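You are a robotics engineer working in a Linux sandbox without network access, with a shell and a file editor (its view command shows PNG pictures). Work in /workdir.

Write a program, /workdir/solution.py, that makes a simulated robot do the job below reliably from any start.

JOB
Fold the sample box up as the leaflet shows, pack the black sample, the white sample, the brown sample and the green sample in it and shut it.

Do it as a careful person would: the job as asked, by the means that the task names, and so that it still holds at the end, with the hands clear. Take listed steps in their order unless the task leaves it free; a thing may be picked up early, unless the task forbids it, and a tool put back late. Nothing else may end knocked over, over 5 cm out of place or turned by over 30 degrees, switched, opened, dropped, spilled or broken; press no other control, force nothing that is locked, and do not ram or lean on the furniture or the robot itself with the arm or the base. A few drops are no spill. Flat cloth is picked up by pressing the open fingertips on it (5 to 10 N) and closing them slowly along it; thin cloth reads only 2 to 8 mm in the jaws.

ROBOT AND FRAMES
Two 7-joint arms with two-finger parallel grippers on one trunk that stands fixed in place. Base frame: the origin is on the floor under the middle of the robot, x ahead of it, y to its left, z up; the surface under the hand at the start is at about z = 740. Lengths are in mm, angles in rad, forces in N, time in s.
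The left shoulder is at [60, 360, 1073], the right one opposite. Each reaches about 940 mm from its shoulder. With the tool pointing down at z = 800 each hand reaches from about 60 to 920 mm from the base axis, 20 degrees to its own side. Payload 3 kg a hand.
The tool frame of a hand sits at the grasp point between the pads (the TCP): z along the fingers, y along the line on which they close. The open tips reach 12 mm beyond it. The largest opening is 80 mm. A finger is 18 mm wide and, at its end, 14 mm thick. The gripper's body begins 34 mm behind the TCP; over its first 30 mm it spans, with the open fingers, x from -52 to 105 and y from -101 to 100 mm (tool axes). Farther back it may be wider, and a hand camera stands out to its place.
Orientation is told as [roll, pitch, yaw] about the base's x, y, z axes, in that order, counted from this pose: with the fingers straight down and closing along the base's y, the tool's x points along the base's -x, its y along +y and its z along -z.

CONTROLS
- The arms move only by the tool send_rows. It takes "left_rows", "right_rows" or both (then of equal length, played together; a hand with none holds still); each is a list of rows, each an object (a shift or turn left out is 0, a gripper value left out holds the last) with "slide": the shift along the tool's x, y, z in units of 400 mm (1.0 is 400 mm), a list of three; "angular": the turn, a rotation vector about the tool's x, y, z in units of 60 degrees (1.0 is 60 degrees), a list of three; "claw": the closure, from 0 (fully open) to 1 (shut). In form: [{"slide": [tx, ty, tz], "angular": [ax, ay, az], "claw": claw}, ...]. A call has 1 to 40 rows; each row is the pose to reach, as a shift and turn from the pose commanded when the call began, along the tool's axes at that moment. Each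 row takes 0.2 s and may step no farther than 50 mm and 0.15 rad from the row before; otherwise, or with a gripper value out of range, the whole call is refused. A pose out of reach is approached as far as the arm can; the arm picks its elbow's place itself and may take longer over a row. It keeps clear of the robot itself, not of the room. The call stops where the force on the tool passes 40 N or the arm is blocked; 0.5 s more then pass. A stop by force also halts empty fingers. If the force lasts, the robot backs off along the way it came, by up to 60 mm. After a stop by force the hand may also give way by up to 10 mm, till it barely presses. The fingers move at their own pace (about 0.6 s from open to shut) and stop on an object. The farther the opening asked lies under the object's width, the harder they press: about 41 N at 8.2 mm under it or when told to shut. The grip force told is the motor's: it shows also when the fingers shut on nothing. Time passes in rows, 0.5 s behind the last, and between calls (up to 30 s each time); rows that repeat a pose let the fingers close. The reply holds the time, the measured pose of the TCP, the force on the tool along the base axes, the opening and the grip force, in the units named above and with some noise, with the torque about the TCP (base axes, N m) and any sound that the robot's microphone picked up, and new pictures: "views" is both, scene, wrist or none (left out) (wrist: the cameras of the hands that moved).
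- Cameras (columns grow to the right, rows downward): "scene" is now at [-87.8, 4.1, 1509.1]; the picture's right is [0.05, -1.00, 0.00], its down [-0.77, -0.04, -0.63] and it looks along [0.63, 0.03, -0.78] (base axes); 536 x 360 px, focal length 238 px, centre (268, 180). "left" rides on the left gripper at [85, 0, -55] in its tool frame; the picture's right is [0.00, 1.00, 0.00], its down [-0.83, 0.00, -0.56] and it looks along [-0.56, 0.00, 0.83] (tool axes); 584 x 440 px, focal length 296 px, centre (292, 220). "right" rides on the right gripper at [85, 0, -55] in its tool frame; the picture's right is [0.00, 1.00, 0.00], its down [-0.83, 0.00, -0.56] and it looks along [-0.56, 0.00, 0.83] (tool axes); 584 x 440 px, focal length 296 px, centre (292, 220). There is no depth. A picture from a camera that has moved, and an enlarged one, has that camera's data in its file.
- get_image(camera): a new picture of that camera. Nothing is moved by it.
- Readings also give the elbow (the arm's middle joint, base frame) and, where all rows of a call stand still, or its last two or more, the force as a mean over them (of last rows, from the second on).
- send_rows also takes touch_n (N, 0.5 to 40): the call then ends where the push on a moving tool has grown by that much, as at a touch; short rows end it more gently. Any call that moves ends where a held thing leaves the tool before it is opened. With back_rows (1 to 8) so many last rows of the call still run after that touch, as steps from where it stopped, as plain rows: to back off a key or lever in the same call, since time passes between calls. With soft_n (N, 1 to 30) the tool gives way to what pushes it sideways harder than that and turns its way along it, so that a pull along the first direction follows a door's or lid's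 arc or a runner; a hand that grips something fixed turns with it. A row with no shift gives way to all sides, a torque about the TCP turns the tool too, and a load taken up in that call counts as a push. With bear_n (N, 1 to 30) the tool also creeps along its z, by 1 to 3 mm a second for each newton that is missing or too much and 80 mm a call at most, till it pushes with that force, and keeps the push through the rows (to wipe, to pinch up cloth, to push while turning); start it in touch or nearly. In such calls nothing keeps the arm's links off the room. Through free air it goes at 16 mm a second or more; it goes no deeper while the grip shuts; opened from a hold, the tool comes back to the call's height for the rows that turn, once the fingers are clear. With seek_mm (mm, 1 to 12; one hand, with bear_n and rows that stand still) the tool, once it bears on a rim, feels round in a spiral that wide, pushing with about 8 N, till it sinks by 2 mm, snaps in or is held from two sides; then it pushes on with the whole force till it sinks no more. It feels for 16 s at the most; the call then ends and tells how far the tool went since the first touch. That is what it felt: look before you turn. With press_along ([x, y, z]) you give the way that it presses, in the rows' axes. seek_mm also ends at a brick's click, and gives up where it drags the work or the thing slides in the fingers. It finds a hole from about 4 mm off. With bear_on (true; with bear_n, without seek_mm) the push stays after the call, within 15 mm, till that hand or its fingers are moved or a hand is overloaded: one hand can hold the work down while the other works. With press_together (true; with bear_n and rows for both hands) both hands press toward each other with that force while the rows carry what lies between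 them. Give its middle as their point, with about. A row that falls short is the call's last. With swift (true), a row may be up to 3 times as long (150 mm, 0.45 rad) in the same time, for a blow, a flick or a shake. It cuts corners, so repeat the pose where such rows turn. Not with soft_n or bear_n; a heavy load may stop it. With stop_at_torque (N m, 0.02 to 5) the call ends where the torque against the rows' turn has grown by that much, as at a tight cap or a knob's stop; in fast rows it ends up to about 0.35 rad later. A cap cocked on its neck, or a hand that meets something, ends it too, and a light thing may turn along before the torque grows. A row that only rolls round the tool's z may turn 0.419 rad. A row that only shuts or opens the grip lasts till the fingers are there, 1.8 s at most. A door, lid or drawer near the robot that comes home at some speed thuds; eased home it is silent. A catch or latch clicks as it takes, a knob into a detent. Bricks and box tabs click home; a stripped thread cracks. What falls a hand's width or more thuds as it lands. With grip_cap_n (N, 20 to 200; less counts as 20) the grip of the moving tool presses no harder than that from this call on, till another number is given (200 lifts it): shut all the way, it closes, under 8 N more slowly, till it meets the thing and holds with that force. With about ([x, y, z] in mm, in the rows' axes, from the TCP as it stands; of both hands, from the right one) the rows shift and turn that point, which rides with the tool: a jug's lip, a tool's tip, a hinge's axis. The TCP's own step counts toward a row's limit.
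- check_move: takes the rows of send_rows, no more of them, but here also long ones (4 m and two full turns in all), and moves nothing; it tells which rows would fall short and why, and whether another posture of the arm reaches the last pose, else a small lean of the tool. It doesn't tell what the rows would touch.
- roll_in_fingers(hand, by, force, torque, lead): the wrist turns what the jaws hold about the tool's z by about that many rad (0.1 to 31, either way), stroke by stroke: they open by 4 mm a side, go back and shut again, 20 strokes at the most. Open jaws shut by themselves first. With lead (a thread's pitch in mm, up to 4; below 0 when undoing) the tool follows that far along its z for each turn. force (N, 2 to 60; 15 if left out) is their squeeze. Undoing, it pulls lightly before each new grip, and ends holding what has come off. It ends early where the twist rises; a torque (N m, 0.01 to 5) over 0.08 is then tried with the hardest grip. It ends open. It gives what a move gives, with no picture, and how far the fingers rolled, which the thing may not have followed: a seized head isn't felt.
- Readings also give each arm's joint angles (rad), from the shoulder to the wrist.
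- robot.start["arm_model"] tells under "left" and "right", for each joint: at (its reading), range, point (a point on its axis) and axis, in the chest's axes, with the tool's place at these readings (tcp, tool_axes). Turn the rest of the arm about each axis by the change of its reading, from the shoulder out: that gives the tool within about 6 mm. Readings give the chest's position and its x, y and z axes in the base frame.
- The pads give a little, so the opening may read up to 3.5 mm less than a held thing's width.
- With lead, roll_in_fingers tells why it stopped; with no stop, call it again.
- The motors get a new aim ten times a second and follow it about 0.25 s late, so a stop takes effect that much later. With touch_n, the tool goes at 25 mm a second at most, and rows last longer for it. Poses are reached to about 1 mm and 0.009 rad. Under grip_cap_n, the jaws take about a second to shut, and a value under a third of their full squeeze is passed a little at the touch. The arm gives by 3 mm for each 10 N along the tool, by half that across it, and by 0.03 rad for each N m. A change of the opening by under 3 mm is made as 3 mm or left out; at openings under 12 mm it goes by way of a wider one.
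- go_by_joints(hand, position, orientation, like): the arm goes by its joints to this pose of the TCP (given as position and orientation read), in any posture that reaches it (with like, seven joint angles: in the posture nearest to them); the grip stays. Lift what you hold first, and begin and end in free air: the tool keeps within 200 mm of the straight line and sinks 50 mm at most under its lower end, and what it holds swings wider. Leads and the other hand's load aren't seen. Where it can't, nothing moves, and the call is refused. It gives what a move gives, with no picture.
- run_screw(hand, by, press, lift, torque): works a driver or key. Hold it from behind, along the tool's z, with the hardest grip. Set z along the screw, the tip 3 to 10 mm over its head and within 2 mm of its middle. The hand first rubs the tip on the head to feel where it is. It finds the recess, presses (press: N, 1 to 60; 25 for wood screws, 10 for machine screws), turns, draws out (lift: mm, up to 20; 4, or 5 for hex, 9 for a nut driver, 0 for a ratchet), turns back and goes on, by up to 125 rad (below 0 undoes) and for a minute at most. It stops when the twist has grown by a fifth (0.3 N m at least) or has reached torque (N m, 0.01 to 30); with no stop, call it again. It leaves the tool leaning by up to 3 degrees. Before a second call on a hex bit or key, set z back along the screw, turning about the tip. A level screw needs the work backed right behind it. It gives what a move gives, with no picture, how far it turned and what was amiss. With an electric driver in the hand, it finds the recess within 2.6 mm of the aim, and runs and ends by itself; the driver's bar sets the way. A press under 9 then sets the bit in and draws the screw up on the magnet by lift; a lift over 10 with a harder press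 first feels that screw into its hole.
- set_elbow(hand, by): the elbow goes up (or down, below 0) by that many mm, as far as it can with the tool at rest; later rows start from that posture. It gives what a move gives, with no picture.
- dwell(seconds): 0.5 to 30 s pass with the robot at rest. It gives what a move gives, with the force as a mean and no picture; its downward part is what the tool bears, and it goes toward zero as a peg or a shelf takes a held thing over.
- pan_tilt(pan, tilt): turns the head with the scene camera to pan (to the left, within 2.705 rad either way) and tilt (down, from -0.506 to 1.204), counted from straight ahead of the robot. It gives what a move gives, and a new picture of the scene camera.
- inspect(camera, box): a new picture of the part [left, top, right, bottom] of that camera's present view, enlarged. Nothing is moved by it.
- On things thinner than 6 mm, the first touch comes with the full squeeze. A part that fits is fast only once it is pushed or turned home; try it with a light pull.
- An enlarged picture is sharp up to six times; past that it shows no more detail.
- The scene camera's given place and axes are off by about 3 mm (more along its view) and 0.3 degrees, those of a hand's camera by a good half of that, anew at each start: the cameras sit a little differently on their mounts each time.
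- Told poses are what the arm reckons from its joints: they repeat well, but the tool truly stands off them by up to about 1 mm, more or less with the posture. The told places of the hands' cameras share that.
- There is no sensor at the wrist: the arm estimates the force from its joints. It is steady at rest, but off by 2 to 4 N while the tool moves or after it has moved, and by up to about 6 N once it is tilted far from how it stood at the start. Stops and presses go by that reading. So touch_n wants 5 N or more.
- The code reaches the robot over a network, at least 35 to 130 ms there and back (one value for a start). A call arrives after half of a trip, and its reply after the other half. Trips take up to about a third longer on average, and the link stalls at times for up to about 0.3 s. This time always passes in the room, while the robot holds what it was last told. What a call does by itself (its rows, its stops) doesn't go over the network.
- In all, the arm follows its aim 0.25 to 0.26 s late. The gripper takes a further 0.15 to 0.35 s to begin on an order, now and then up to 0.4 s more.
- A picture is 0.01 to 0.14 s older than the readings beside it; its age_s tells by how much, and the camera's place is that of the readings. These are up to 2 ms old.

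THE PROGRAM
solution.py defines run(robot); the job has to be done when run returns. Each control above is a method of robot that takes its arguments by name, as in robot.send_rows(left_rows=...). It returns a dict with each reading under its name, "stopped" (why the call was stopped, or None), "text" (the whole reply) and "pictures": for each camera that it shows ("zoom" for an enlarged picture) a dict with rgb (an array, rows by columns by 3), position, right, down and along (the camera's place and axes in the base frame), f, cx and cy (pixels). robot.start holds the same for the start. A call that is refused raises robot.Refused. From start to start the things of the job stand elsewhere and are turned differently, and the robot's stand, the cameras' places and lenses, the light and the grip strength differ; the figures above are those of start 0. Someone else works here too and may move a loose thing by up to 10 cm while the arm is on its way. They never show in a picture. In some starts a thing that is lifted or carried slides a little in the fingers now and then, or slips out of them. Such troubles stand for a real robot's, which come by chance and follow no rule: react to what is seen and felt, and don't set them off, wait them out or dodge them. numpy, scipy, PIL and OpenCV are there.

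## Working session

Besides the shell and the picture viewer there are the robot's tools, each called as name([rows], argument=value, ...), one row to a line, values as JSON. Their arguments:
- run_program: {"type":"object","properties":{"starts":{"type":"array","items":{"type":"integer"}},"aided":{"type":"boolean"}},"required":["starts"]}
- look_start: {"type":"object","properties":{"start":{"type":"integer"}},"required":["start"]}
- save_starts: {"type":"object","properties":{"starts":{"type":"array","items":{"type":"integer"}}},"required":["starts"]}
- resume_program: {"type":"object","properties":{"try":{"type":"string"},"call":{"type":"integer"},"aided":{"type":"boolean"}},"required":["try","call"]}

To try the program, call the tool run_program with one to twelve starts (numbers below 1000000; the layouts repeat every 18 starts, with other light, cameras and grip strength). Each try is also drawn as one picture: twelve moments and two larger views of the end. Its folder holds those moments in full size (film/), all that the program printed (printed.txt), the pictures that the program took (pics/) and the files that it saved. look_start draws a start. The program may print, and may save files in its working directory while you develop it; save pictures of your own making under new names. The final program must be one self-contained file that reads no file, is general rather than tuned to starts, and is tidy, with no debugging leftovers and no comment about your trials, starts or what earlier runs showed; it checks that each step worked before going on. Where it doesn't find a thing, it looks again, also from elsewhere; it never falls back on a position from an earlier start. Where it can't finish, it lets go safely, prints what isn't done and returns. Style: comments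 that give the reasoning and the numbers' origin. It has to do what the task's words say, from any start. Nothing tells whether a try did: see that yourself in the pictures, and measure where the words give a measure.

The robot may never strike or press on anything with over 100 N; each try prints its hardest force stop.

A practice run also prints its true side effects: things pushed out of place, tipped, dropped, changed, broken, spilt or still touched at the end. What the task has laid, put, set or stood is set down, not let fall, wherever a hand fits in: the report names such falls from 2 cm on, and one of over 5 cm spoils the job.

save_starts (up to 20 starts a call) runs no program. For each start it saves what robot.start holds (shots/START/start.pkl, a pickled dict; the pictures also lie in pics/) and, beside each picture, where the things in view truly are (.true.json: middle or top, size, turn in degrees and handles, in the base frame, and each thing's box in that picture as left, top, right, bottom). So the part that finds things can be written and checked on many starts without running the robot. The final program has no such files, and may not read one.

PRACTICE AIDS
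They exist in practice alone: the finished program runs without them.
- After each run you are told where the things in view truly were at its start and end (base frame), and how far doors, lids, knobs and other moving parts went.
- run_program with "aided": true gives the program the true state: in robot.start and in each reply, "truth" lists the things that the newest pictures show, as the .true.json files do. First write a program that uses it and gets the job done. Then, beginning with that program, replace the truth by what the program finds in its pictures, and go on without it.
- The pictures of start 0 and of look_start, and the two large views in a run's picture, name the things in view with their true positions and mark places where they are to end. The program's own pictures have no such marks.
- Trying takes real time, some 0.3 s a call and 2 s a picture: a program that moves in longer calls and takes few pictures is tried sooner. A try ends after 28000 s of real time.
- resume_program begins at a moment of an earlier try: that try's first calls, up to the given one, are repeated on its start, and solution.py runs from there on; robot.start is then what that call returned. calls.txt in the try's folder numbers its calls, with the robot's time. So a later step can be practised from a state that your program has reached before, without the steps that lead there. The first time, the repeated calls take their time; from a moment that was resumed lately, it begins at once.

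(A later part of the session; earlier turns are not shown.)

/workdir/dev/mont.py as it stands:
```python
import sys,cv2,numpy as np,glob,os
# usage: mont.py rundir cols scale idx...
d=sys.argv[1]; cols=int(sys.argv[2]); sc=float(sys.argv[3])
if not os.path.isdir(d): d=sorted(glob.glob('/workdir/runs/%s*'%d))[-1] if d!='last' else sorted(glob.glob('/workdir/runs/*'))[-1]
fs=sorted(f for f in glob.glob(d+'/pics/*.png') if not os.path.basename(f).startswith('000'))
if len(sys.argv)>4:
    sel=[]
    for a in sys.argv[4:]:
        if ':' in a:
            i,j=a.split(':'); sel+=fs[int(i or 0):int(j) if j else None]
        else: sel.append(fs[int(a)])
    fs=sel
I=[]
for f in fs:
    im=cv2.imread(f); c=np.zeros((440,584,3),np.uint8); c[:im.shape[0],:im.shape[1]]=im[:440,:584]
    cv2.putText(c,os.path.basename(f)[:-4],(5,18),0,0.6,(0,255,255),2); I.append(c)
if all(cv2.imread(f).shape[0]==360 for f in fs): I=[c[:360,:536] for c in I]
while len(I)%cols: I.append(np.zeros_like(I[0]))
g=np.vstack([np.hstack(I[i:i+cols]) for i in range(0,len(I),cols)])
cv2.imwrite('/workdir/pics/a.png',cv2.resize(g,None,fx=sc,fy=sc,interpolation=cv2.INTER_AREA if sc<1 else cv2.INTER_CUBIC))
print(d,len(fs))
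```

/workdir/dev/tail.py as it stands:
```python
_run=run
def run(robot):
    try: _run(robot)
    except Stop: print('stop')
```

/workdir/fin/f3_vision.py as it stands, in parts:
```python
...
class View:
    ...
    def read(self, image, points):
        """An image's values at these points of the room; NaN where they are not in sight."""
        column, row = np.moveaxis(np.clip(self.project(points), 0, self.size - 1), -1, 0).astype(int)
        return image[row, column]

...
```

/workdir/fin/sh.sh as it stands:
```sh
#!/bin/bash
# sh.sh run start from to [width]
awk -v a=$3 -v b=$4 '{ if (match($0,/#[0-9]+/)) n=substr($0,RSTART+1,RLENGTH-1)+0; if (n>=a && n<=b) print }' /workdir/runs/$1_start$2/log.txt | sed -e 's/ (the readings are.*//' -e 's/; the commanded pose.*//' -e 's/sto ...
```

```bash
cd /workdir/fin; cat > /tmp/r.py <<'E'
import re,glob,sys
for f in sorted(sum((glob.glob(f'/workdir/runs/{r}_start*/log.txt') for r in sys.argv[1:]),[])):
    L=open(f).read().splitlines(); inroll=False
    for i,l in enumerate(L):
        if l.startswith('STEP'): inroll='front wall' in l
        if inroll and re.search(r"send_ 12 \{'touch_n': (16|32)\}",l):
            def p(l):
                m=re.search(r'([LR])\(([^)]*)\) F\(([^)]*)\) w([\d.]+)',l); P=m[2].split(','); F=m[3].split(','); return m[1],float(P[1]),float(P[2]),float(F[1]),float(m[4])
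            j=i-1
            while ' send_ 3 ' not in L[j]: j-=1
            idle=p(L[j-1]); s=p(L[i-1]); t=p(l)
            nxt=[x for x in L[i:i+60] if x.startswith('PRINT') or 'click' in x]
            lk=re.findall(r'fw \S+ wt \S+',L[i+2])
            print(f.split('/')[3],s[0],'n',i-j,'v %.1f z %.1f dF %.0f dw %.1f | top v %.1f z %.1f F %.0f dw %.1f'%(s[1],s[2],idle[3]-s[3],idle[4]-s[4],t[1],t[2],t[3],idle[4]-t[4]),lk,nxt[0][-22:] if nxt else '')
E
python3 /tmp/r.py 065 066 067 068 069; ./sh.sh 069 42 216 275 150 | sed 's/{touch_n: 32}//; s/{grip_cap_n: 200}//; s/(right hand): the held thing//' | cut -c1-115 | awk 'NR<32 || NR%4==0'
```

```text
065_start18 R n 2 v -201.3 z 12.4 dF 6 dw 1.4 | top v -184.0 z 64.0 F -5 dw 1.1 [] 4  heard: click, click
065_start19 L n 2 v -201.2 z 13.2 dF 7 dw 0.9 | top v -183.5 z 64.1 F -4 dw 0.7 [] 4  heard: click, click
065_start23 L n 2 v -200.3 z 13.3 dF 8 dw 0.6 | top v -183.2 z 63.9 F -5 dw 0.6 [] 2  heard: click, click
065_start25 R n 1 v -202.4 z 13.4 dF 7 dw 0.7 | top v -185.1 z 63.8 F -6 dw 0.7 [] t something on its way
065_start27 R n 3 v -200.8 z 13.3 dF 7 dw 1.0 | top v -183.7 z 63.9 F -6 dw 0.8 [] t something on its way
065_start29 L n 3 v -200.0 z 12.8 dF 6 dw 0.6 | top v -183.0 z 64.0 F -5 dw 0.4 [] 4  heard: click, click
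065_start30 L n 1 v -202.0 z 12.7 dF 8 dw 0.9 | top v -184.4 z 63.8 F -8 dw 0.7 [] 4  heard: click, click
065_start35 R n 1 v -202.2 z 13.5 dF 6 dw 1.0 | top v -184.0 z 64.7 F -5 dw 0.9 [] 4  heard: click, click
066_start25 R n 3 v -202.1 z 13.2 dF 6 dw 1.0 | top v -185.8 z 61.7 F -7 dw 0.7 [] 
067_start25 R n 3 v -206.4 z 12.8 dF 6 dw 1.1 | top v -189.4 z 62.5 F -9 dw 1.1 ['fw 6/7, wt nan/1,'] 8  heard: click, click
068_start27 R n 1 v -204.5 z 13.4 dF 10 dw 1.3 | top v -187.0 z 64.8 F -5 dw 0.6 ['fw 6/8, wt nan/1,'] 4  heard: click, click
069_start38 R n 2 v -205.2 z 13.8 dF 6 dw 0.8 | top v -188.0 z 64.2 F -5 dw 0.5 ['fw 6/8, wt nan/1,'] 5  heard: click, click
069_start39 L n 4 v -203.7 z 12.9 dF 5 dw 1.5 | top v -186.0 z 63.4 F -7 dw 1.5 ['fw 6/7, wt nan/1,'] 3  heard: click, click
069_start40 L n 2 v -203.8 z 13.2 dF 7 dw 1.3 | top v -187.0 z 63.9 F -5 dw 1.0 ['fw 6/8, wt nan/1,'] 3  heard: click, click
069_start41 L n 3 v -204.1 z 13.6 dF 6 dw 1.0 | top v -186.9 z 64.6 F -4 dw 0.6 ['fw 6/8, wt nan/1,'] 6  heard: click, click
069_start42 L n 1 v -205.1 z 12.9 dF 6 dw 0.6 | top v -186.5 z 64.6 F -3 dw 0.0 ['fw 6/0, wt nan/-0,'] the tabs did not click
069_start42 L n 2 v -205.0 z 13.6 dF 6 dw 1.3 | top v -187.6 z 64.1 F -8 dw 0.6 ['fw 6/8, wt nan/1,'] 
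069_start43 R n 3 v -202.7 z 13.4 dF 6 dw 0.6 | top v -183.7 z 64.5 F -0 dw 0.0 ['fw 6/0, wt nan/-0,'] the tabs did not click
069_start43 R n 4 v -201.4 z 13.6 dF 7 dw 1.1 | top v -184.0 z 63.5 F -6 dw 1.1 ['fw 6/8, wt nan/1,'] 6  heard: click, click
069_start44 L n 2 v -204.2 z 12.6 dF 6 dw 1.6 | top v -187.1 z 64.3 F -7 dw 1.2 ['fw 6/8, wt nan/1,'] 9  heard: click, click
069_start45 R n 2 v -205.5 z 12.3 dF 8 dw 1.1 | top v -188.6 z 62.9 F -5 dw 1.0 ['fw 6/8, wt nan/1,'] 3  heard: click, click
069_start46 R n 1 v -205.7 z 13.2 dF 6 dw 0.6 | top v -186.9 z 65.2 F -2 dw 0.0 ['fw 6/2, wt nan/-0,'] the tabs did not click
069_start46 R n 2 v -206.1 z 12.7 dF 6 dw 0.7 | top v -187.8 z 63.8 F -3 dw 0.3 ['fw 6/10, wt nan/1,'] 1  heard: click, click
069_start47 L n 3 v -203.3 z 13.3 dF 7 dw 1.5 | top v -186.0 z 64.1 F -6 dw 1.3 ['fw 6/8, wt nan/1,'] 5  heard: click, click
069_start49 R n 1 v -206.6 z 12.3 dF 8 dw 0.8 | top v -188.5 z 63.9 F -8 dw 0.8 ['fw 6/8, wt nan/1,'] 5  heard: click, click
069_start50 L n 2 v -204.8 z 12.6 dF 6 dw 0.6 | top v -185.9 z 64.8 F -2 dw 0.0 ['fw 6/0, wt nan/-0,'] the tabs did not click
069_start50 L n 2 v -205.4 z 12.9 dF 5 dw 0.6 | top v -188.4 z 63.8 F -5 dw 0.3 ['fw 6/8, wt nan/1,'] 3  heard: click, click
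 LOOK #216 p60 share (0.91) (573.3,159.3,-96.4) err (0.3,0.3,-0.4) fw 6/8, wt nan/1, iw nan/1, ls 82/82, lfe 85/86,
  #217 426 38  L(-24.1,-95.8,60.0) F(0,-7,2) w40.1 pin27  
 LOOK #219 p62 share (0.89) (574.6,159.5,-96.4) err (0.6,-0.5,-0.4) fw 74/77, wt nan/55, iw nan/10, ls 82/82, lfe 8
  #220 428 9  L(-23.9,-73.4,50.7) F(-1,-4,11) w40.7 pin27  
  #221 431 9  L(-24.3,-64.9,35.0) F(-1,-2,-0) w37.6 pin29 STOP row 9 (left hand): the held thing left the tool
  #222 432 1  L(-24.3,-65.0,34.8) F(-2,-3,2) w37.4 pin29  
  #223 434 4  L(-24.0,-67.0,31.1) F(-1,-5,7) w32.3 pin29  
  #224 435 3  L(-23.6,-69.2,27.2) F(-2,-3,1) w29.4 pin27 STOP row 3 (left hand): the held thing left the tool
  #225 436 1  L(-23.5,-68.8,26.9) F(-2,-4,4) w29.4 pin29  
  #226 438 3  L(-23.6,-71.3,25.8) F(-2,-2,-1) w24.6 pin29 STOP row 3 (left hand): the held thing left the tool
  #227 439 1  L(-23.7,-70.9,25.8) F(-2,-4,4) w24.8 pin28  
  #228 440 4  R(60.0,39.0,21.0) F(-0,0,-2) w0.0  
  #229 441 2  R(58.3,42.1,17.6) F(-1,0,-1) w0.0  
  #230 443 2  L(-24.5,-72.9,24.4) F(-1,-0,1) w9.2  
  #231 444 2  L(-23.4,-78.7,24.6) F(2,6,-1) w10.3  
  #232 445 2  L(-23.4,-78.5,24.3) F(-0,1,-2) w9.4  
  #233 446 2  L(-24.6,-78.2,24.0) F(0,-2,2) w9.0  
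  #234 447 2  L(-24.3,-76.9,24.7) F(-1,-3,2) w9.2  
  #235 448 2  L(-23.8,-76.5,25.2) F(1,-3,2) w10.3  
  #236 449 2  L(-23.9,-76.5,24.3) F(-0,-3,1) w9.4  
  #237 450 2  L(-24.3,-78.6,23.9) F(-2,-2,-1) w9.0  
  #238 451 2  L(-24.3,-78.8,24.0) F(-3,-1,1) w9.0  
  #239 452 2  L(-23.9,-79.6,24.0) F(-1,3,3) w10.1  
  #240 453 2  L(-24.1,-78.5,23.9) F(-0,-2,-0) w9.2  
  #241 454 2  L(-24.6,-78.4,23.6) F(-2,-2,-1) w9.0  
  #242 455 2  L(-24.5,-76.7,24.8) F(-2,-3,1) w9.2  
  #243 456 2  L(-23.8,-75.9,25.3) F(-1,-4,2) w10.3  
  #244 457 2  L(-23.9,-76.5,24.0) F(-1,-2,2) w9.4  
  #245 458 2  L(-23.7,-78.3,23.5) F(0,-4,-1) w9.0  
  #246 459 2  L(-24.6,-78.3,23.4) F(-0,0,1) w9.0  
  #247 460 2  L(-24.6,-79.5,23.4) F(-1,1,-1) w9.9  
  #248 461 2  L(-24.3,-78.7,23.3) F(0,-0,-0) w9.2  
  #252 465 2  L(-24.4,-76.6,24.3) F(-2,-3,1) w9.4  
  #256 470 2  L(-23.9,-78.5,23.4) F(-0,-2,-2) w9.2  
  #260 474 2  L(-23.9,-76.8,25.5) F(-1,-2,1) w9.2  
  #264 478 2  L(-24.1,-78.0,23.5) F(-1,-3,-4) w9.2  
  #268 483 2  L(-23.4,-76.0,24.6) F(-2,-3,1) w9.2  
  #272 488 2  L(-23.6,-78.5,23.4) F(-1,-1,-1) w9.2  
```

```bash
cd /workdir/fin; ./sh.sh 069 42 294 330 190 | sed 's/{touch_n: 32}//; s/{grip_cap_n: 200}//; s/(right hand): the held thing//' | grep -v AROUND| cut -c1-165 | head -40; grep -E "LOOK #(216|219)" ../runs/069_start42/log.txt; python3 ../dev/mont.py 069_start42 2 1.3 60 61 62 63
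```

```text
  #294 516 4  L(-24.7,-77.4,24.1) F(-2,-2,-1) w30.4  
  #295 517 5  L(-24.1,-77.9,109.0) F(-0,-3,-3) w30.0  
PRINT #295 Trouble with the front wall: the tabs did not click
  #296 519 4  R(57.8,42.6,90.4) F(-2,1,-2) w0.0  
  #297 524 22  L(-378.4,-215.8,188.9) F(-1,-3,-2) w0.0 R(734.0,-92.6,192.8) F(-1,0,-3) w0.0  
  #298 528 go_by  {hand: left} L(-379.1,-218.3,189.7) F(-1,-2,-1) w0.0 R(733.6,-92.5,192.3) F(-1,1,-1) w0.0  
 LOOK #299 p63 share (0.75) (567.8,164.5,-97.0) err (2.8,1.5,0.0) fw 125/52, wt nan/36, iw nan/72, ls 82/86, lfe 85/86, lbe 88/86, rs 82/83, rfe 87/87, rbe 91/89
STEP #302 t=528 front wall [left, right] room 28
  #303 534 22  L(-23.8,-213.2,89.5) F(-1,-1,-1) w39.9 R(57.3,41.4,90.2) F(-1,-0,1) w0.0  
 LOOK #306 p68 share (0.78) (568.5,163.8,-96.8) err (3.5,0.8,0.2) fw 125/52, wt nan/36, iw nan/72, ls 82/86, lfe 85/86, lbe 88/86, rs 82/85, rfe 87/87, rbe 91/89
  #307 536 2  R(57.9,42.2,62.0) F(-0,0,0) w0.0  
  #308 538 9 {touch_n: 12} R(57.9,41.9,19.9) F(-1,1,0) w0.0  
  #309 540 6  R(57.7,42.4,15.3) F(1,-1,4) w0.0  
  #310 542 7 {bear_n: 28, bear_on: True} R(56.5,43.5,15.2) F(6,-4,28) w0.0  
  #311 543 2  L(-23.2,-213.5,61.6) F(-2,-3,1) w39.9 pin27  
  #312 546 9 {touch_n: 12} L(-23.8,-212.9,19.8) F(-1,-3,-1) w39.9 pin28  
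  #313 554 37  L(-23.7,-96.2,59.5) F(-1,-6,0) w40.1 pin26  
 LOOK #315 p70 share (0.93) (567.9,166.0,-97.0) err (0.9,1.0,-0.0) fw 74/59, wt nan/36, iw nan/72, ls 82/86, lfe 85/86, lbe 88/86, rs 82/84, rfe 87/87, rbe 91/89
  #316 556 8  L(-22.0,-75.3,65.8) F(-2,-6,7) w39.9 pin28 STOP row 7 (left hand): changed by as much as was asked
PRINT #316 Trouble with the front wall: the left hand met something on its way
  #317 558 4  R(59.6,43.4,21.8) F(-1,1,-1) w0.0  
  #318 558 2  L(-21.6,-74.7,88.0) F(-1,-3,-2) w39.9  
  #319 560 4  R(59.7,43.8,89.2) F(-1,2,-2) w0.0  
  #320 567 25  L(-370.4,-214.3,188.0) F(0,0,-1) w0.0 R(740.5,-75.1,189.8) F(-2,0,-1) w0.0  
  #321 570 go_by  {hand: left} L(-370.7,-214.5,190.0) F(0,-2,-3) w0.0 R(740.4,-74.9,189.8) F(1,-1,-1) w0.0  
 LOOK #324 p73 share (0.43,0.80) (586.2,163.9,-97.4) err (-1.8,1.9,-0.4) fw 116/52, wt nan/36, iw nan/72, ls 82/85, lfe 85/86, lbe 88/86, rs 82/84, rfe 87/87, rbe 91
STEP #327 t=570 front wall [left, right] room 29
  #328 577 22  L(-24.3,-213.5,88.3) F(-1,-2,0) w39.9 R(57.6,42.1,89.2) F(-0,-1,-0) w0.0  
 LOOK #216 p60 share (0.91) (573.3,159.3,-96.4) err (0.3,0.3,-0.4) fw 6/8, wt nan/1, iw nan/1, ls 82/82, lfe 85/86, lbe 88/86, rs 82/83, rfe 87/87, rbe 91/89 cpu 0.1
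 LOOK #219 p62 share (0.89) (574.6,159.5,-96.4) err (0.6,-0.5,-0.4) fw 74/77, wt nan/55, iw nan/10, ls 82/82, lfe 85/87, lbe 88/86, rs 82/83, rfe 87/87, rbe 91/89 cpu 0.1
/workdir/runs/069_start42 4
```

View /workdir/pics/a.png

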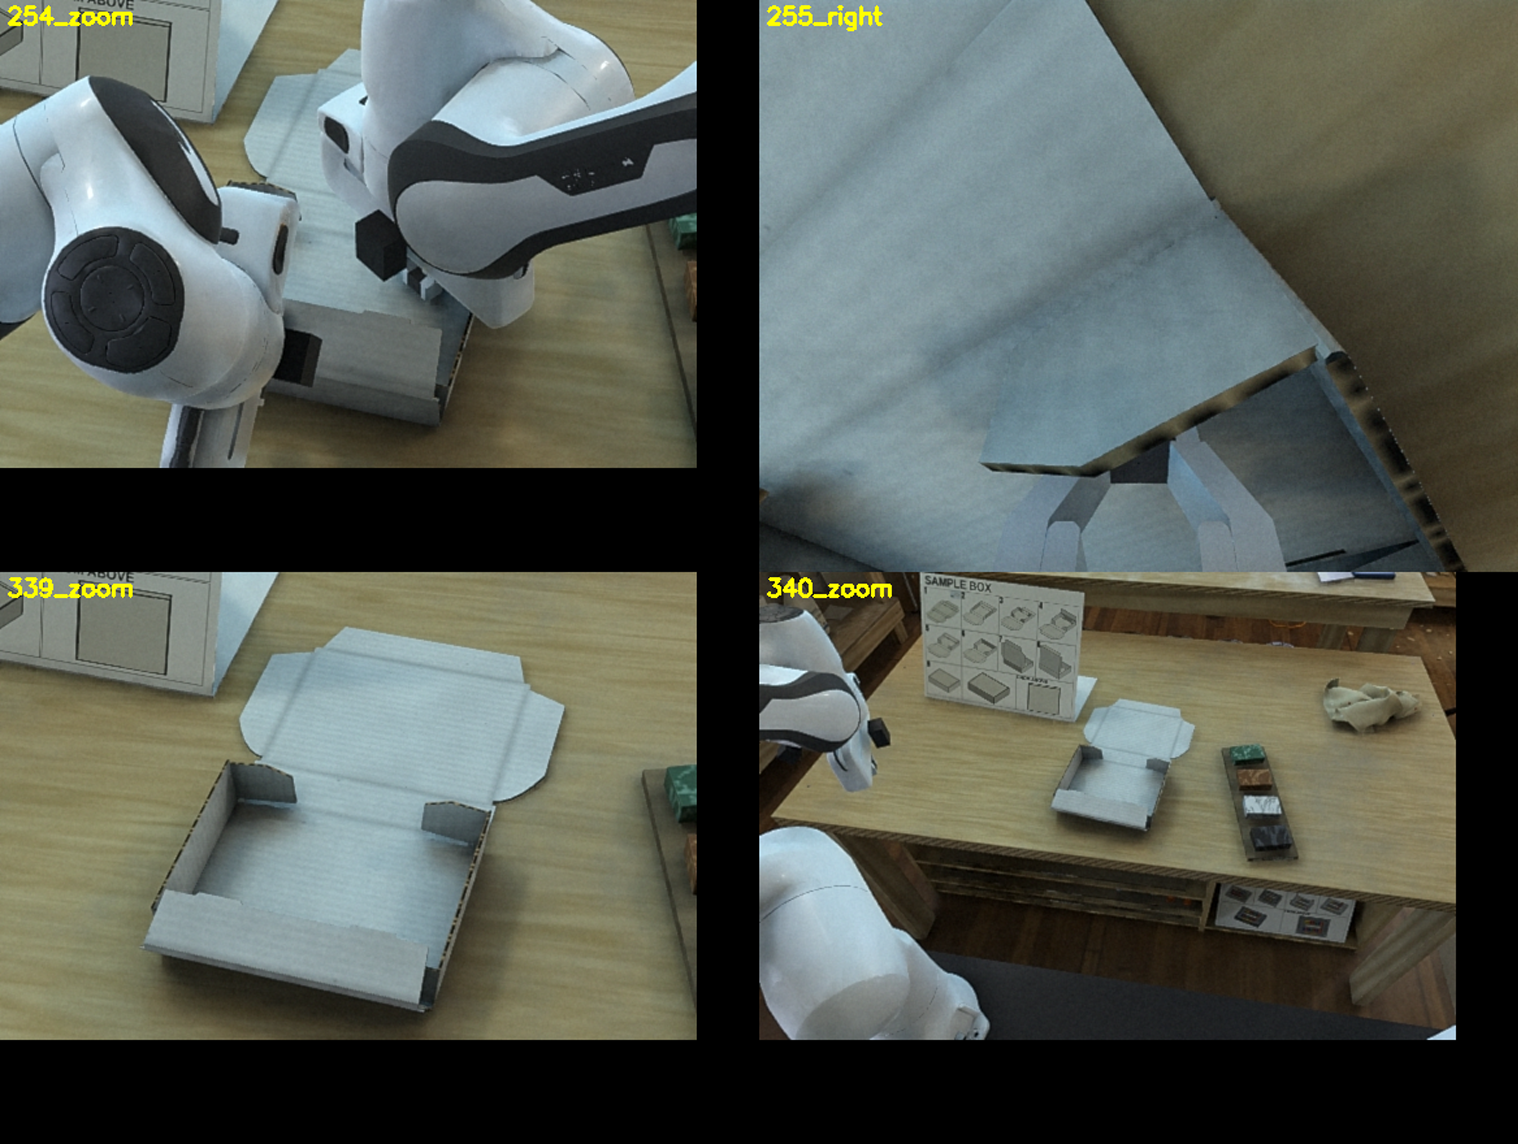

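```bash
cd /workdir/fin; wc -l f*.py tail.py; cat f1_core.py f2_model.py
```

```text
  264 f1_core.py
  134 f2_model.py
  324 f3_vision.py
  133 f4_plan.py
  116 f5_poses.py
  871 f6_job.py
  123 tail.py
 1965 total
"""Fold the sample box, pack the four stone samples in it and shut it.

The box is a die-cut blank of 3 mm card that lies flat, inside up.  One hand pins it with shut
fingertips while the other bends a panel; card springs back, so each crease is bent well past
the angle at which it is to stay.  Every step starts from a fresh look, is checked by camera,
touch or ear, and is tried again if it failed.  Where the leaflet or the sample board leaves a
hand no room, the blank is first slid to a better place by one of its side walls.

Lengths are in mm and angles in degrees.  The box's own frame has its origin on the table under
the middle of the floor, u to the right, v toward the lid and z up.
"""
import contextlib
import itertools
import math
import re
from collections import Counter, namedtuple

import cv2
import numpy as np
from scipy.ndimage import uniform_filter1d
from scipy.sparse import csr_matrix
from scipy.sparse.csgraph import dijkstra
from scipy.spatial import cKDTree
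from scipy.spatial.transform import Rotation

TABLE = 740.0
LEFT, RIGHT = -1, 1
SIDES = (LEFT, RIGHT)
NAME = {LEFT: "left", RIGHT: "right"}


class Trouble(Exception):
    """A step did not go as it should."""


class OutOfReach(Trouble):
    """An arm was stopped by its joints' ends, the robot's body or the other arm."""


# --------------------------------------------------------------------------- geometry

def vec(*values):
    return np.array(values, float)


def sin(degrees):
    return np.sin(np.radians(degrees))


def cos(degrees):
    return np.cos(np.radians(degrees))


def ray(degrees):
    return vec(cos(degrees), sin(degrees))


def polar(point):
    return math.hypot(*point[:2]), math.degrees(math.atan2(point[1], point[0]))


def wrap(degrees, middle=0.0, period=360.0):
    return (degrees - middle + period / 2) % period + middle - period / 2


def turned(axis, degrees):
    return Rotation.from_rotvec(np.radians(degrees) * np.asarray(axis, float)).as_matrix()


UP = vec(0, 0, 1)
FINGERS_DOWN = np.diag([-1.0, 1.0, -1.0])

# A hand's pose: TCP, tool axes as columns, and the opening of the jaws (None leaves it).
Pose = namedtuple("Pose", "point axes gap", defaults=(None,))


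def tool_axes(camera_side, fingers=(0, 0, -1)):
    """Tool axes from the way the fingers point and the side on which the hand's camera is."""
    z = vec(*fingers) / np.linalg.norm(fingers)
    x = vec(*camera_side) - z * np.dot(camera_side, z)
    x /= np.linalg.norm(x)
    return np.column_stack([x, np.cross(z, x), z])


class Frame:
    """The place and turn of something that lies on the table, or `height` above it."""

    def __init__(self, x, y, yaw, height=0.0):
        self.place = vec(x, y, yaw)
        self.origin = vec(x, y, TABLE + height)
        self.yaw = float(yaw)
        self.axes = turned(UP, yaw)

    def to_base(self, points):
        return self.origin + np.asarray(points, float) @ self.axes.T

    def to_own(self, points):
        return (np.asarray(points, float) - self.origin) @ self.axes

    def pose(self, own):
        return Pose(self.to_base(own.point), self.axes @ own.axes, own.gap)

    def distance(self, other, radius=150):
        """About how far a point at this radius moves between the two frames."""
        turn = np.radians(wrap(self.yaw - other.yaw))
        return np.linalg.norm(self.origin - other.origin) + radius * abs(turn)


def placed(points, places):
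    """Own points of a thing (n, 3) in the base frame for each of its places (m, 3): (m, n, 3)."""
    x, y, yaw = (np.asarray(places, np.float32)[:, i, None] for i in range(3))
    u, v, z = np.asarray(points, np.float32).T[:3]
    c, s = cos(yaw), sin(yaw)
    return np.stack([x + c * u - s * v, y + s * u + c * v, 0 * x + z + TABLE], -1)


def grid(*ranges):
    return np.stack(np.meshgrid(*ranges, indexing="ij"), -1).reshape(-1, len(ranges))


def in_parts(score, places):
    """Score many places a few thousand at a time, to spare memory."""
    return np.concatenate([score(places[i:i + 3000]) for i in range(0, len(places), 3000)])


def span(half, step):
    return np.arange(-(half // step), half // step + 1) * step


# --------------------------------------------------------------------------- the arms

def hand_yaw(side, axes):
    """The hand's yaw, counted within the wrist's range (about 70 +- 160 toward its own side)."""
    return wrap(np.degrees(math.atan2(-axes[1, 0], -axes[0, 0])), 70 * side)


def pointing_down(yaw):
    return turned(UP, yaw) @ FINGERS_DOWN


def in_step(ways):
    """Make the hands' ways equally long: the one that is done first waits."""
    longest = max(map(len, ways.values()))
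    return {side: way + way[-1:] * (longest - len(way)) for side, way in ways.items()}


def cut_up(starts, ways, step, turn):
    """Cut the hands' ways (of equal length) into poses at most `step` mm and `turn` rad apart."""
    poses, now = {side: [] for side in ways}, starts
    for goals in zip(*ways.values()):
        goals = dict(zip(ways, goals))
        shifts = {side: goals[side].point - now[side].point for side in ways}
        turns = {side: Rotation.from_matrix(now[side].axes.T @ goals[side].axes).as_rotvec()
                 for side in ways}
        count = max(1, *(math.ceil(max(np.linalg.norm(shifts[side]) / step,
                                       np.linalg.norm(turns[side]) / turn) - 1e-6)
                         for side in ways))
        for side in ways:
            for share in np.arange(1, count + 1) / count:
                part = Rotation.from_rotvec(turns[side] * share).as_matrix()
                poses[side].append(Pose(now[side].point + shifts[side] * share,
                                        now[side].axes @ part, goals[side].gap))
        now = goals
    return poses


class Arms:
    """Turns lists of poses in the base frame into rows, and keeps the robot's last reply."""

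    def __init__(self, robot):
        self.robot = robot
        self.reply = robot.start
        self.aim = {side: self.pose(side) for side in SIDES}
        self.pressing = set()
        self.clicks = 0

    def reading(self, side, what):
        return np.array(self.reply[f"{NAME[side]}_{what}"], float)

    def pose(self, side):
        turn = Rotation.from_euler("xyz", self.reading(side, "orientation"))
        return Pose(self.reading(side, "position"), turn.as_matrix() @ FINGERS_DOWN)

    def force(self, side):
        return self.reading(side, "ft_force")

    def opening(self, side):
        return float(self.reading(side, "gripper_width"))

    def note(self, reply, reset=()):
        self.reply = reply
        for line in reply["text"].splitlines():
            if line.startswith("heard"):
                self.clicks += line.count("click")
        for side in reset:
            self.aim[side] = self.pose(side)

    def wait(self, seconds):
        self.note(self.robot.dwell(seconds=seconds))

    def row(self, side, pose):
        start = self.aim[side]
        turn = Rotation.from_matrix(start.axes.T @ pose.axes).as_rotvec(degrees=True)
        row = {"slide": ((pose.point - start.point) @ start.axes / 400).tolist(),
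               "angular": (turn / 60).tolist()}
        if pose.gap is not None:
            row["claw"] = float(np.clip(1 - pose.gap / 80, 0, 1))
        return row

    def move(self, ways, step=45, turn=0.145, hold=0, holding=False, **options):
        """Follow the ways {hand: poses}, at most `step` mm and `turn` rad a row, and rest `hold`
        rows at the end.  Tells whether a touch (option touch_n) ended the move early."""
        poses = {side: way + way[-1:] * hold
                 for side, way in cut_up(self.aim, ways, step, turn).items()}
        done, total, restarts = 0, len(next(iter(poses.values()))), 0
        while done < total:
            part = {side: way[done:done + 40] for side, way in poses.items()}
            rows = {f"{NAME[side]}_rows": [self.row(side, pose) for pose in way]
                    for side, way in part.items()}
            reply = self.robot.send_rows(**rows, **options)
            why = reply["stopped"] or ""
            short = "out of reach" in reply["text"]
            self.aim.update({side: way[-1] for side, way in part.items()})
            self.note(reply, SIDES if why else ways if short or "bear_n" in options else ())
            if "left the tool" in why and not holding and restarts < 8:
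                # Card that slides between open fingers counts as held and lost: just go on.
                restarts += 1
                done += int(re.search(r"row (\d+)", why).group(1)) - 1
            elif "as much as was asked" in why:
                return True
            elif why:
                raise Trouble(why)
            elif short and any(np.linalg.norm(self.aim[side].point - way[-1].point) > 4
                               for side, way in part.items()):
                raise OutOfReach("a hand cannot reach its place")
            else:
                done += 40
        return False

    def can_follow(self, ways):
        rows = {f"{NAME[side]}_rows": [self.row(side, pose) for pose in way]
                for side, way in ways.items()}
        return "fall short" not in self.robot.check_move(**rows)["text"]

    def lag(self, side):
        """By how much friction or a load keeps the hand off its aim; to be added to the next."""
        return np.clip(self.aim[side].point - self.pose(side).point, -4, 4)

    def bear(self, side, newtons):
        self.move({side: [self.aim[side]]}, hold=6, bear_n=newtons, bear_on=True)
        self.pressing.add(side)

    def ease_off(self):
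        """Lift the hands that press.  The push may have crept, so the pose is read anew."""
        for side in self.pressing:
            point, axes, _ = self.aim[side]
            self.move({side: [Pose(point + 22 * UP, axes)]}, step=6)
            self.aim[side] = self.pose(side)
        self.pressing.clear()

    def by_joints(self, side, point, yaw, like):
        self.note(self.robot.go_by_joints(hand=NAME[side], position=list(map(float, point)),
                                          orientation=[0, 0, math.radians(yaw)],
                                          like=list(map(float, like))), [side])


# --------------------------------------------------------------------------- the things

# The blank as it lies flat, measured on rectified pictures.  Each panel turns about a hinge in
# the middle of the card's thickness; `out` leads from the hinge into the panel.
CARD = 3.0
Panel = namedtuple("Panel", "parent hinge out outline")


def both_halves(half):
    return half + [(-u, v) for u, v in reversed(half)]


PANELS = {
    "floor": Panel(None, (0, 0), (0, 1), both_halves([(101.3, -81.5), (101.3, 81.5)])),
    "front wall": Panel("floor", (0, -81.5), (0, -1),
                        both_halves([(103.5, -81.5), (103.5, -124.5)])),
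    "wall top": Panel("front wall", (0, -124.5), (0, -1),
                      both_halves([(99, -124.5), (99, -131.5)])),
    "inner wall": Panel("wall top", (0, -131.5), (0, -1), both_halves(
        [(99, -131.5), (96.5, -172.3), (75, -172.3), (73, -175.5), (40, -175.5), (38, -172.3)])),
    "back wall": Panel("floor", (0, 81.5), (0, 1), both_halves([(102, 81.5), (102, 124)])),
    "lid": Panel("back wall", (0, 124), (0, 1), both_halves([(97.3, 124), (97.3, 277.3)])),
    "flap": Panel("lid", (0, 277.3), (0, 1), both_halves([(91.5, 277.3), (81, 312.5)])),
}
PANELS.update({
    f"{NAME[s]} {name}": Panel(parent.format(NAME[s]), (s * hinge[0], hinge[1]),
                               (s * out[0], out[1]), [(s * u, v) for u, v in outline])
    for s in SIDES for name, parent, hinge, out, outline in (
        ("side", "floor", (101.3, 0), (1, 0), [(101.3, -78), (143.5, -78), (143.5, 78), (101.3, 78)]),
        ("front ear", "{} side", (0, -78), (0, -1),
         [(105.5, -78), (143, -78), (143, -115), (133, -134), (105.5, -134)]),
        ("back ear", "{} side", (0, 78), (0, 1),
         [(105.5, 78), (143, 78), (143, 110), (133, 129), (105.5, 129)]),
        ("wing", "lid", (97.3, 0), (1, 0),
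         [(97.3, 130), (111, 137), (119, 146), (132.5, 168.5), (132.5, 256), (97.3, 270)]))})

# The leaflet is an A3 page that leans back over a flat foot; the samples lie in a row on a board.
LEAFLET = vec(420, 193, 265)
LEAFLET_LEAN = 27.0
BOARD = vec(100, 310, 12)
SAMPLE = vec(70, 45, 20)
SAMPLE_PITCH = 78.0
COLOURS = ("black", "white", "brown", "green")


def children(name):
    return [child for child, panel in PANELS.items() if panel.parent == name]


def hinge_motions(angles):
    """For each panel the turn and shift that take it from the flat blank to its folded place.
    An angle of None is one that is not known."""
    motions = {None: (np.eye(3), np.zeros(3))}
    for name, panel in PANELS.items():
        axes, shift = motions[panel.parent]
        if angles.get(name):
            pivot = vec(*panel.hinge, CARD / 2)
            turn = turned((panel.out[1], -panel.out[0], 0), angles[name])
            axes, shift = axes @ turn, shift + axes @ (pivot - turn @ pivot)
        motions[name] = axes, shift
    return motions


def panel_borders():
    """Each straight border of a panel: its name, two ends, outward normal, and if it is a cut."""
    outlines = {name: np.array(panel.outline, np.float32) for name, panel in PANELS.items()}
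    for name, outline in outlines.items():
        sense = np.sign(cv2.contourArea(outline, oriented=True))
        for a, b in zip(outline.astype(float), np.roll(outline, -1, 0).astype(float)):
            out = sense * vec(b[1] - a[1], a[0] - b[0]) / np.linalg.norm(b - a)
            beside = tuple((a + b) / 2 + 0.5 * out)
            cut = all(cv2.pointPolygonTest(other, beside, False) < 0 for other in outlines.values())
            yield name, a, b, out, cut


BORDERS = list(panel_borders())


def border_marks():
    """Points 5 mm apart on the borders of both faces, the borders' directions, and the panels."""
    marks = [((*(a + (b - a) * (i + 0.5) / count), z), (-out[1], out[0], 0), name)
             for name, a, b, out, cut in BORDERS
             for count in [int(np.linalg.norm(b - a) / 5)] for i in range(count)
             for z in ((0, CARD) if cut else (0,))]
    return tuple(np.array(column) for column in zip(*marks))


MARKS, MARK_WAYS, MARK_PANELS = border_marks()
MARKS_OF = {name: MARK_PANELS == name for name in PANELS}


def folded_marks(angles):
    """The marks and their directions in the box's frame, with the panels at these angles."""
    points, ways = np.empty_like(MARKS), np.empty_like(MARKS)
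    motions = hinge_motions(angles)
    for name, own in MARKS_OF.items():
        axes, shift = motions[name]
        points[own], ways[own] = MARKS[own] @ axes.T + shift, MARK_WAYS[own] @ axes.T
    return points, ways


def hand_spheres(pose):
    """Spheres (x, y, z, radius) that cover a hand, from the robot's description and pictures."""
    jaw = (pose.gap or 0) / 2
    spheres = [(0, s * (jaw + 5), 3, 10) for s in SIDES] + [(0, s * (jaw + 13), -20, 15) for s in SIDES]
    spheres += [(0, y, z, 28) for y in (-74, -37, 0, 37, 74) for z in (-60, -92)]
    spheres += [(-35, 0, -53, 19), (55, 0, -80, 18), (86, 0, -58, 23), (0, -70, -128, 26),
                (0, 70, -128, 26), (0, 0, -140, 48), (0, 0, -200, 50)]
    spheres = np.array(spheres, float)
    spheres[:, :3] = pose.point + spheres[:, :3] @ pose.axes.T
    return spheres


def hands_apart(one, other):
    one, other = hand_spheres(one)[:, None], hand_spheres(other)
    return (np.linalg.norm((one - other)[..., :3], axis=-1) - (one + other)[..., 3]).min()


def shoulder(side):
    return vec(60, -360 * side, 1073)


def limb_spheres(arms):
    """Spheres that cover both arms and hands as they stand now, generously."""
    spheres = []
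    for side in SIDES:
        pose = arms.pose(side)._replace(gap=arms.opening(side))
        joints = (shoulder(side), arms.reading(side, "elbow"), pose.point - 250 * pose.axes[:, 2])
        spheres += [(*(a + t * (b - a)), 105) for a, b in zip(joints, joints[1:])
                    for t in np.linspace(0, 1, 7)]
        spheres += list(hand_spheres(pose) + (0, 0, 0, 3))
    return np.array(spheres)
```

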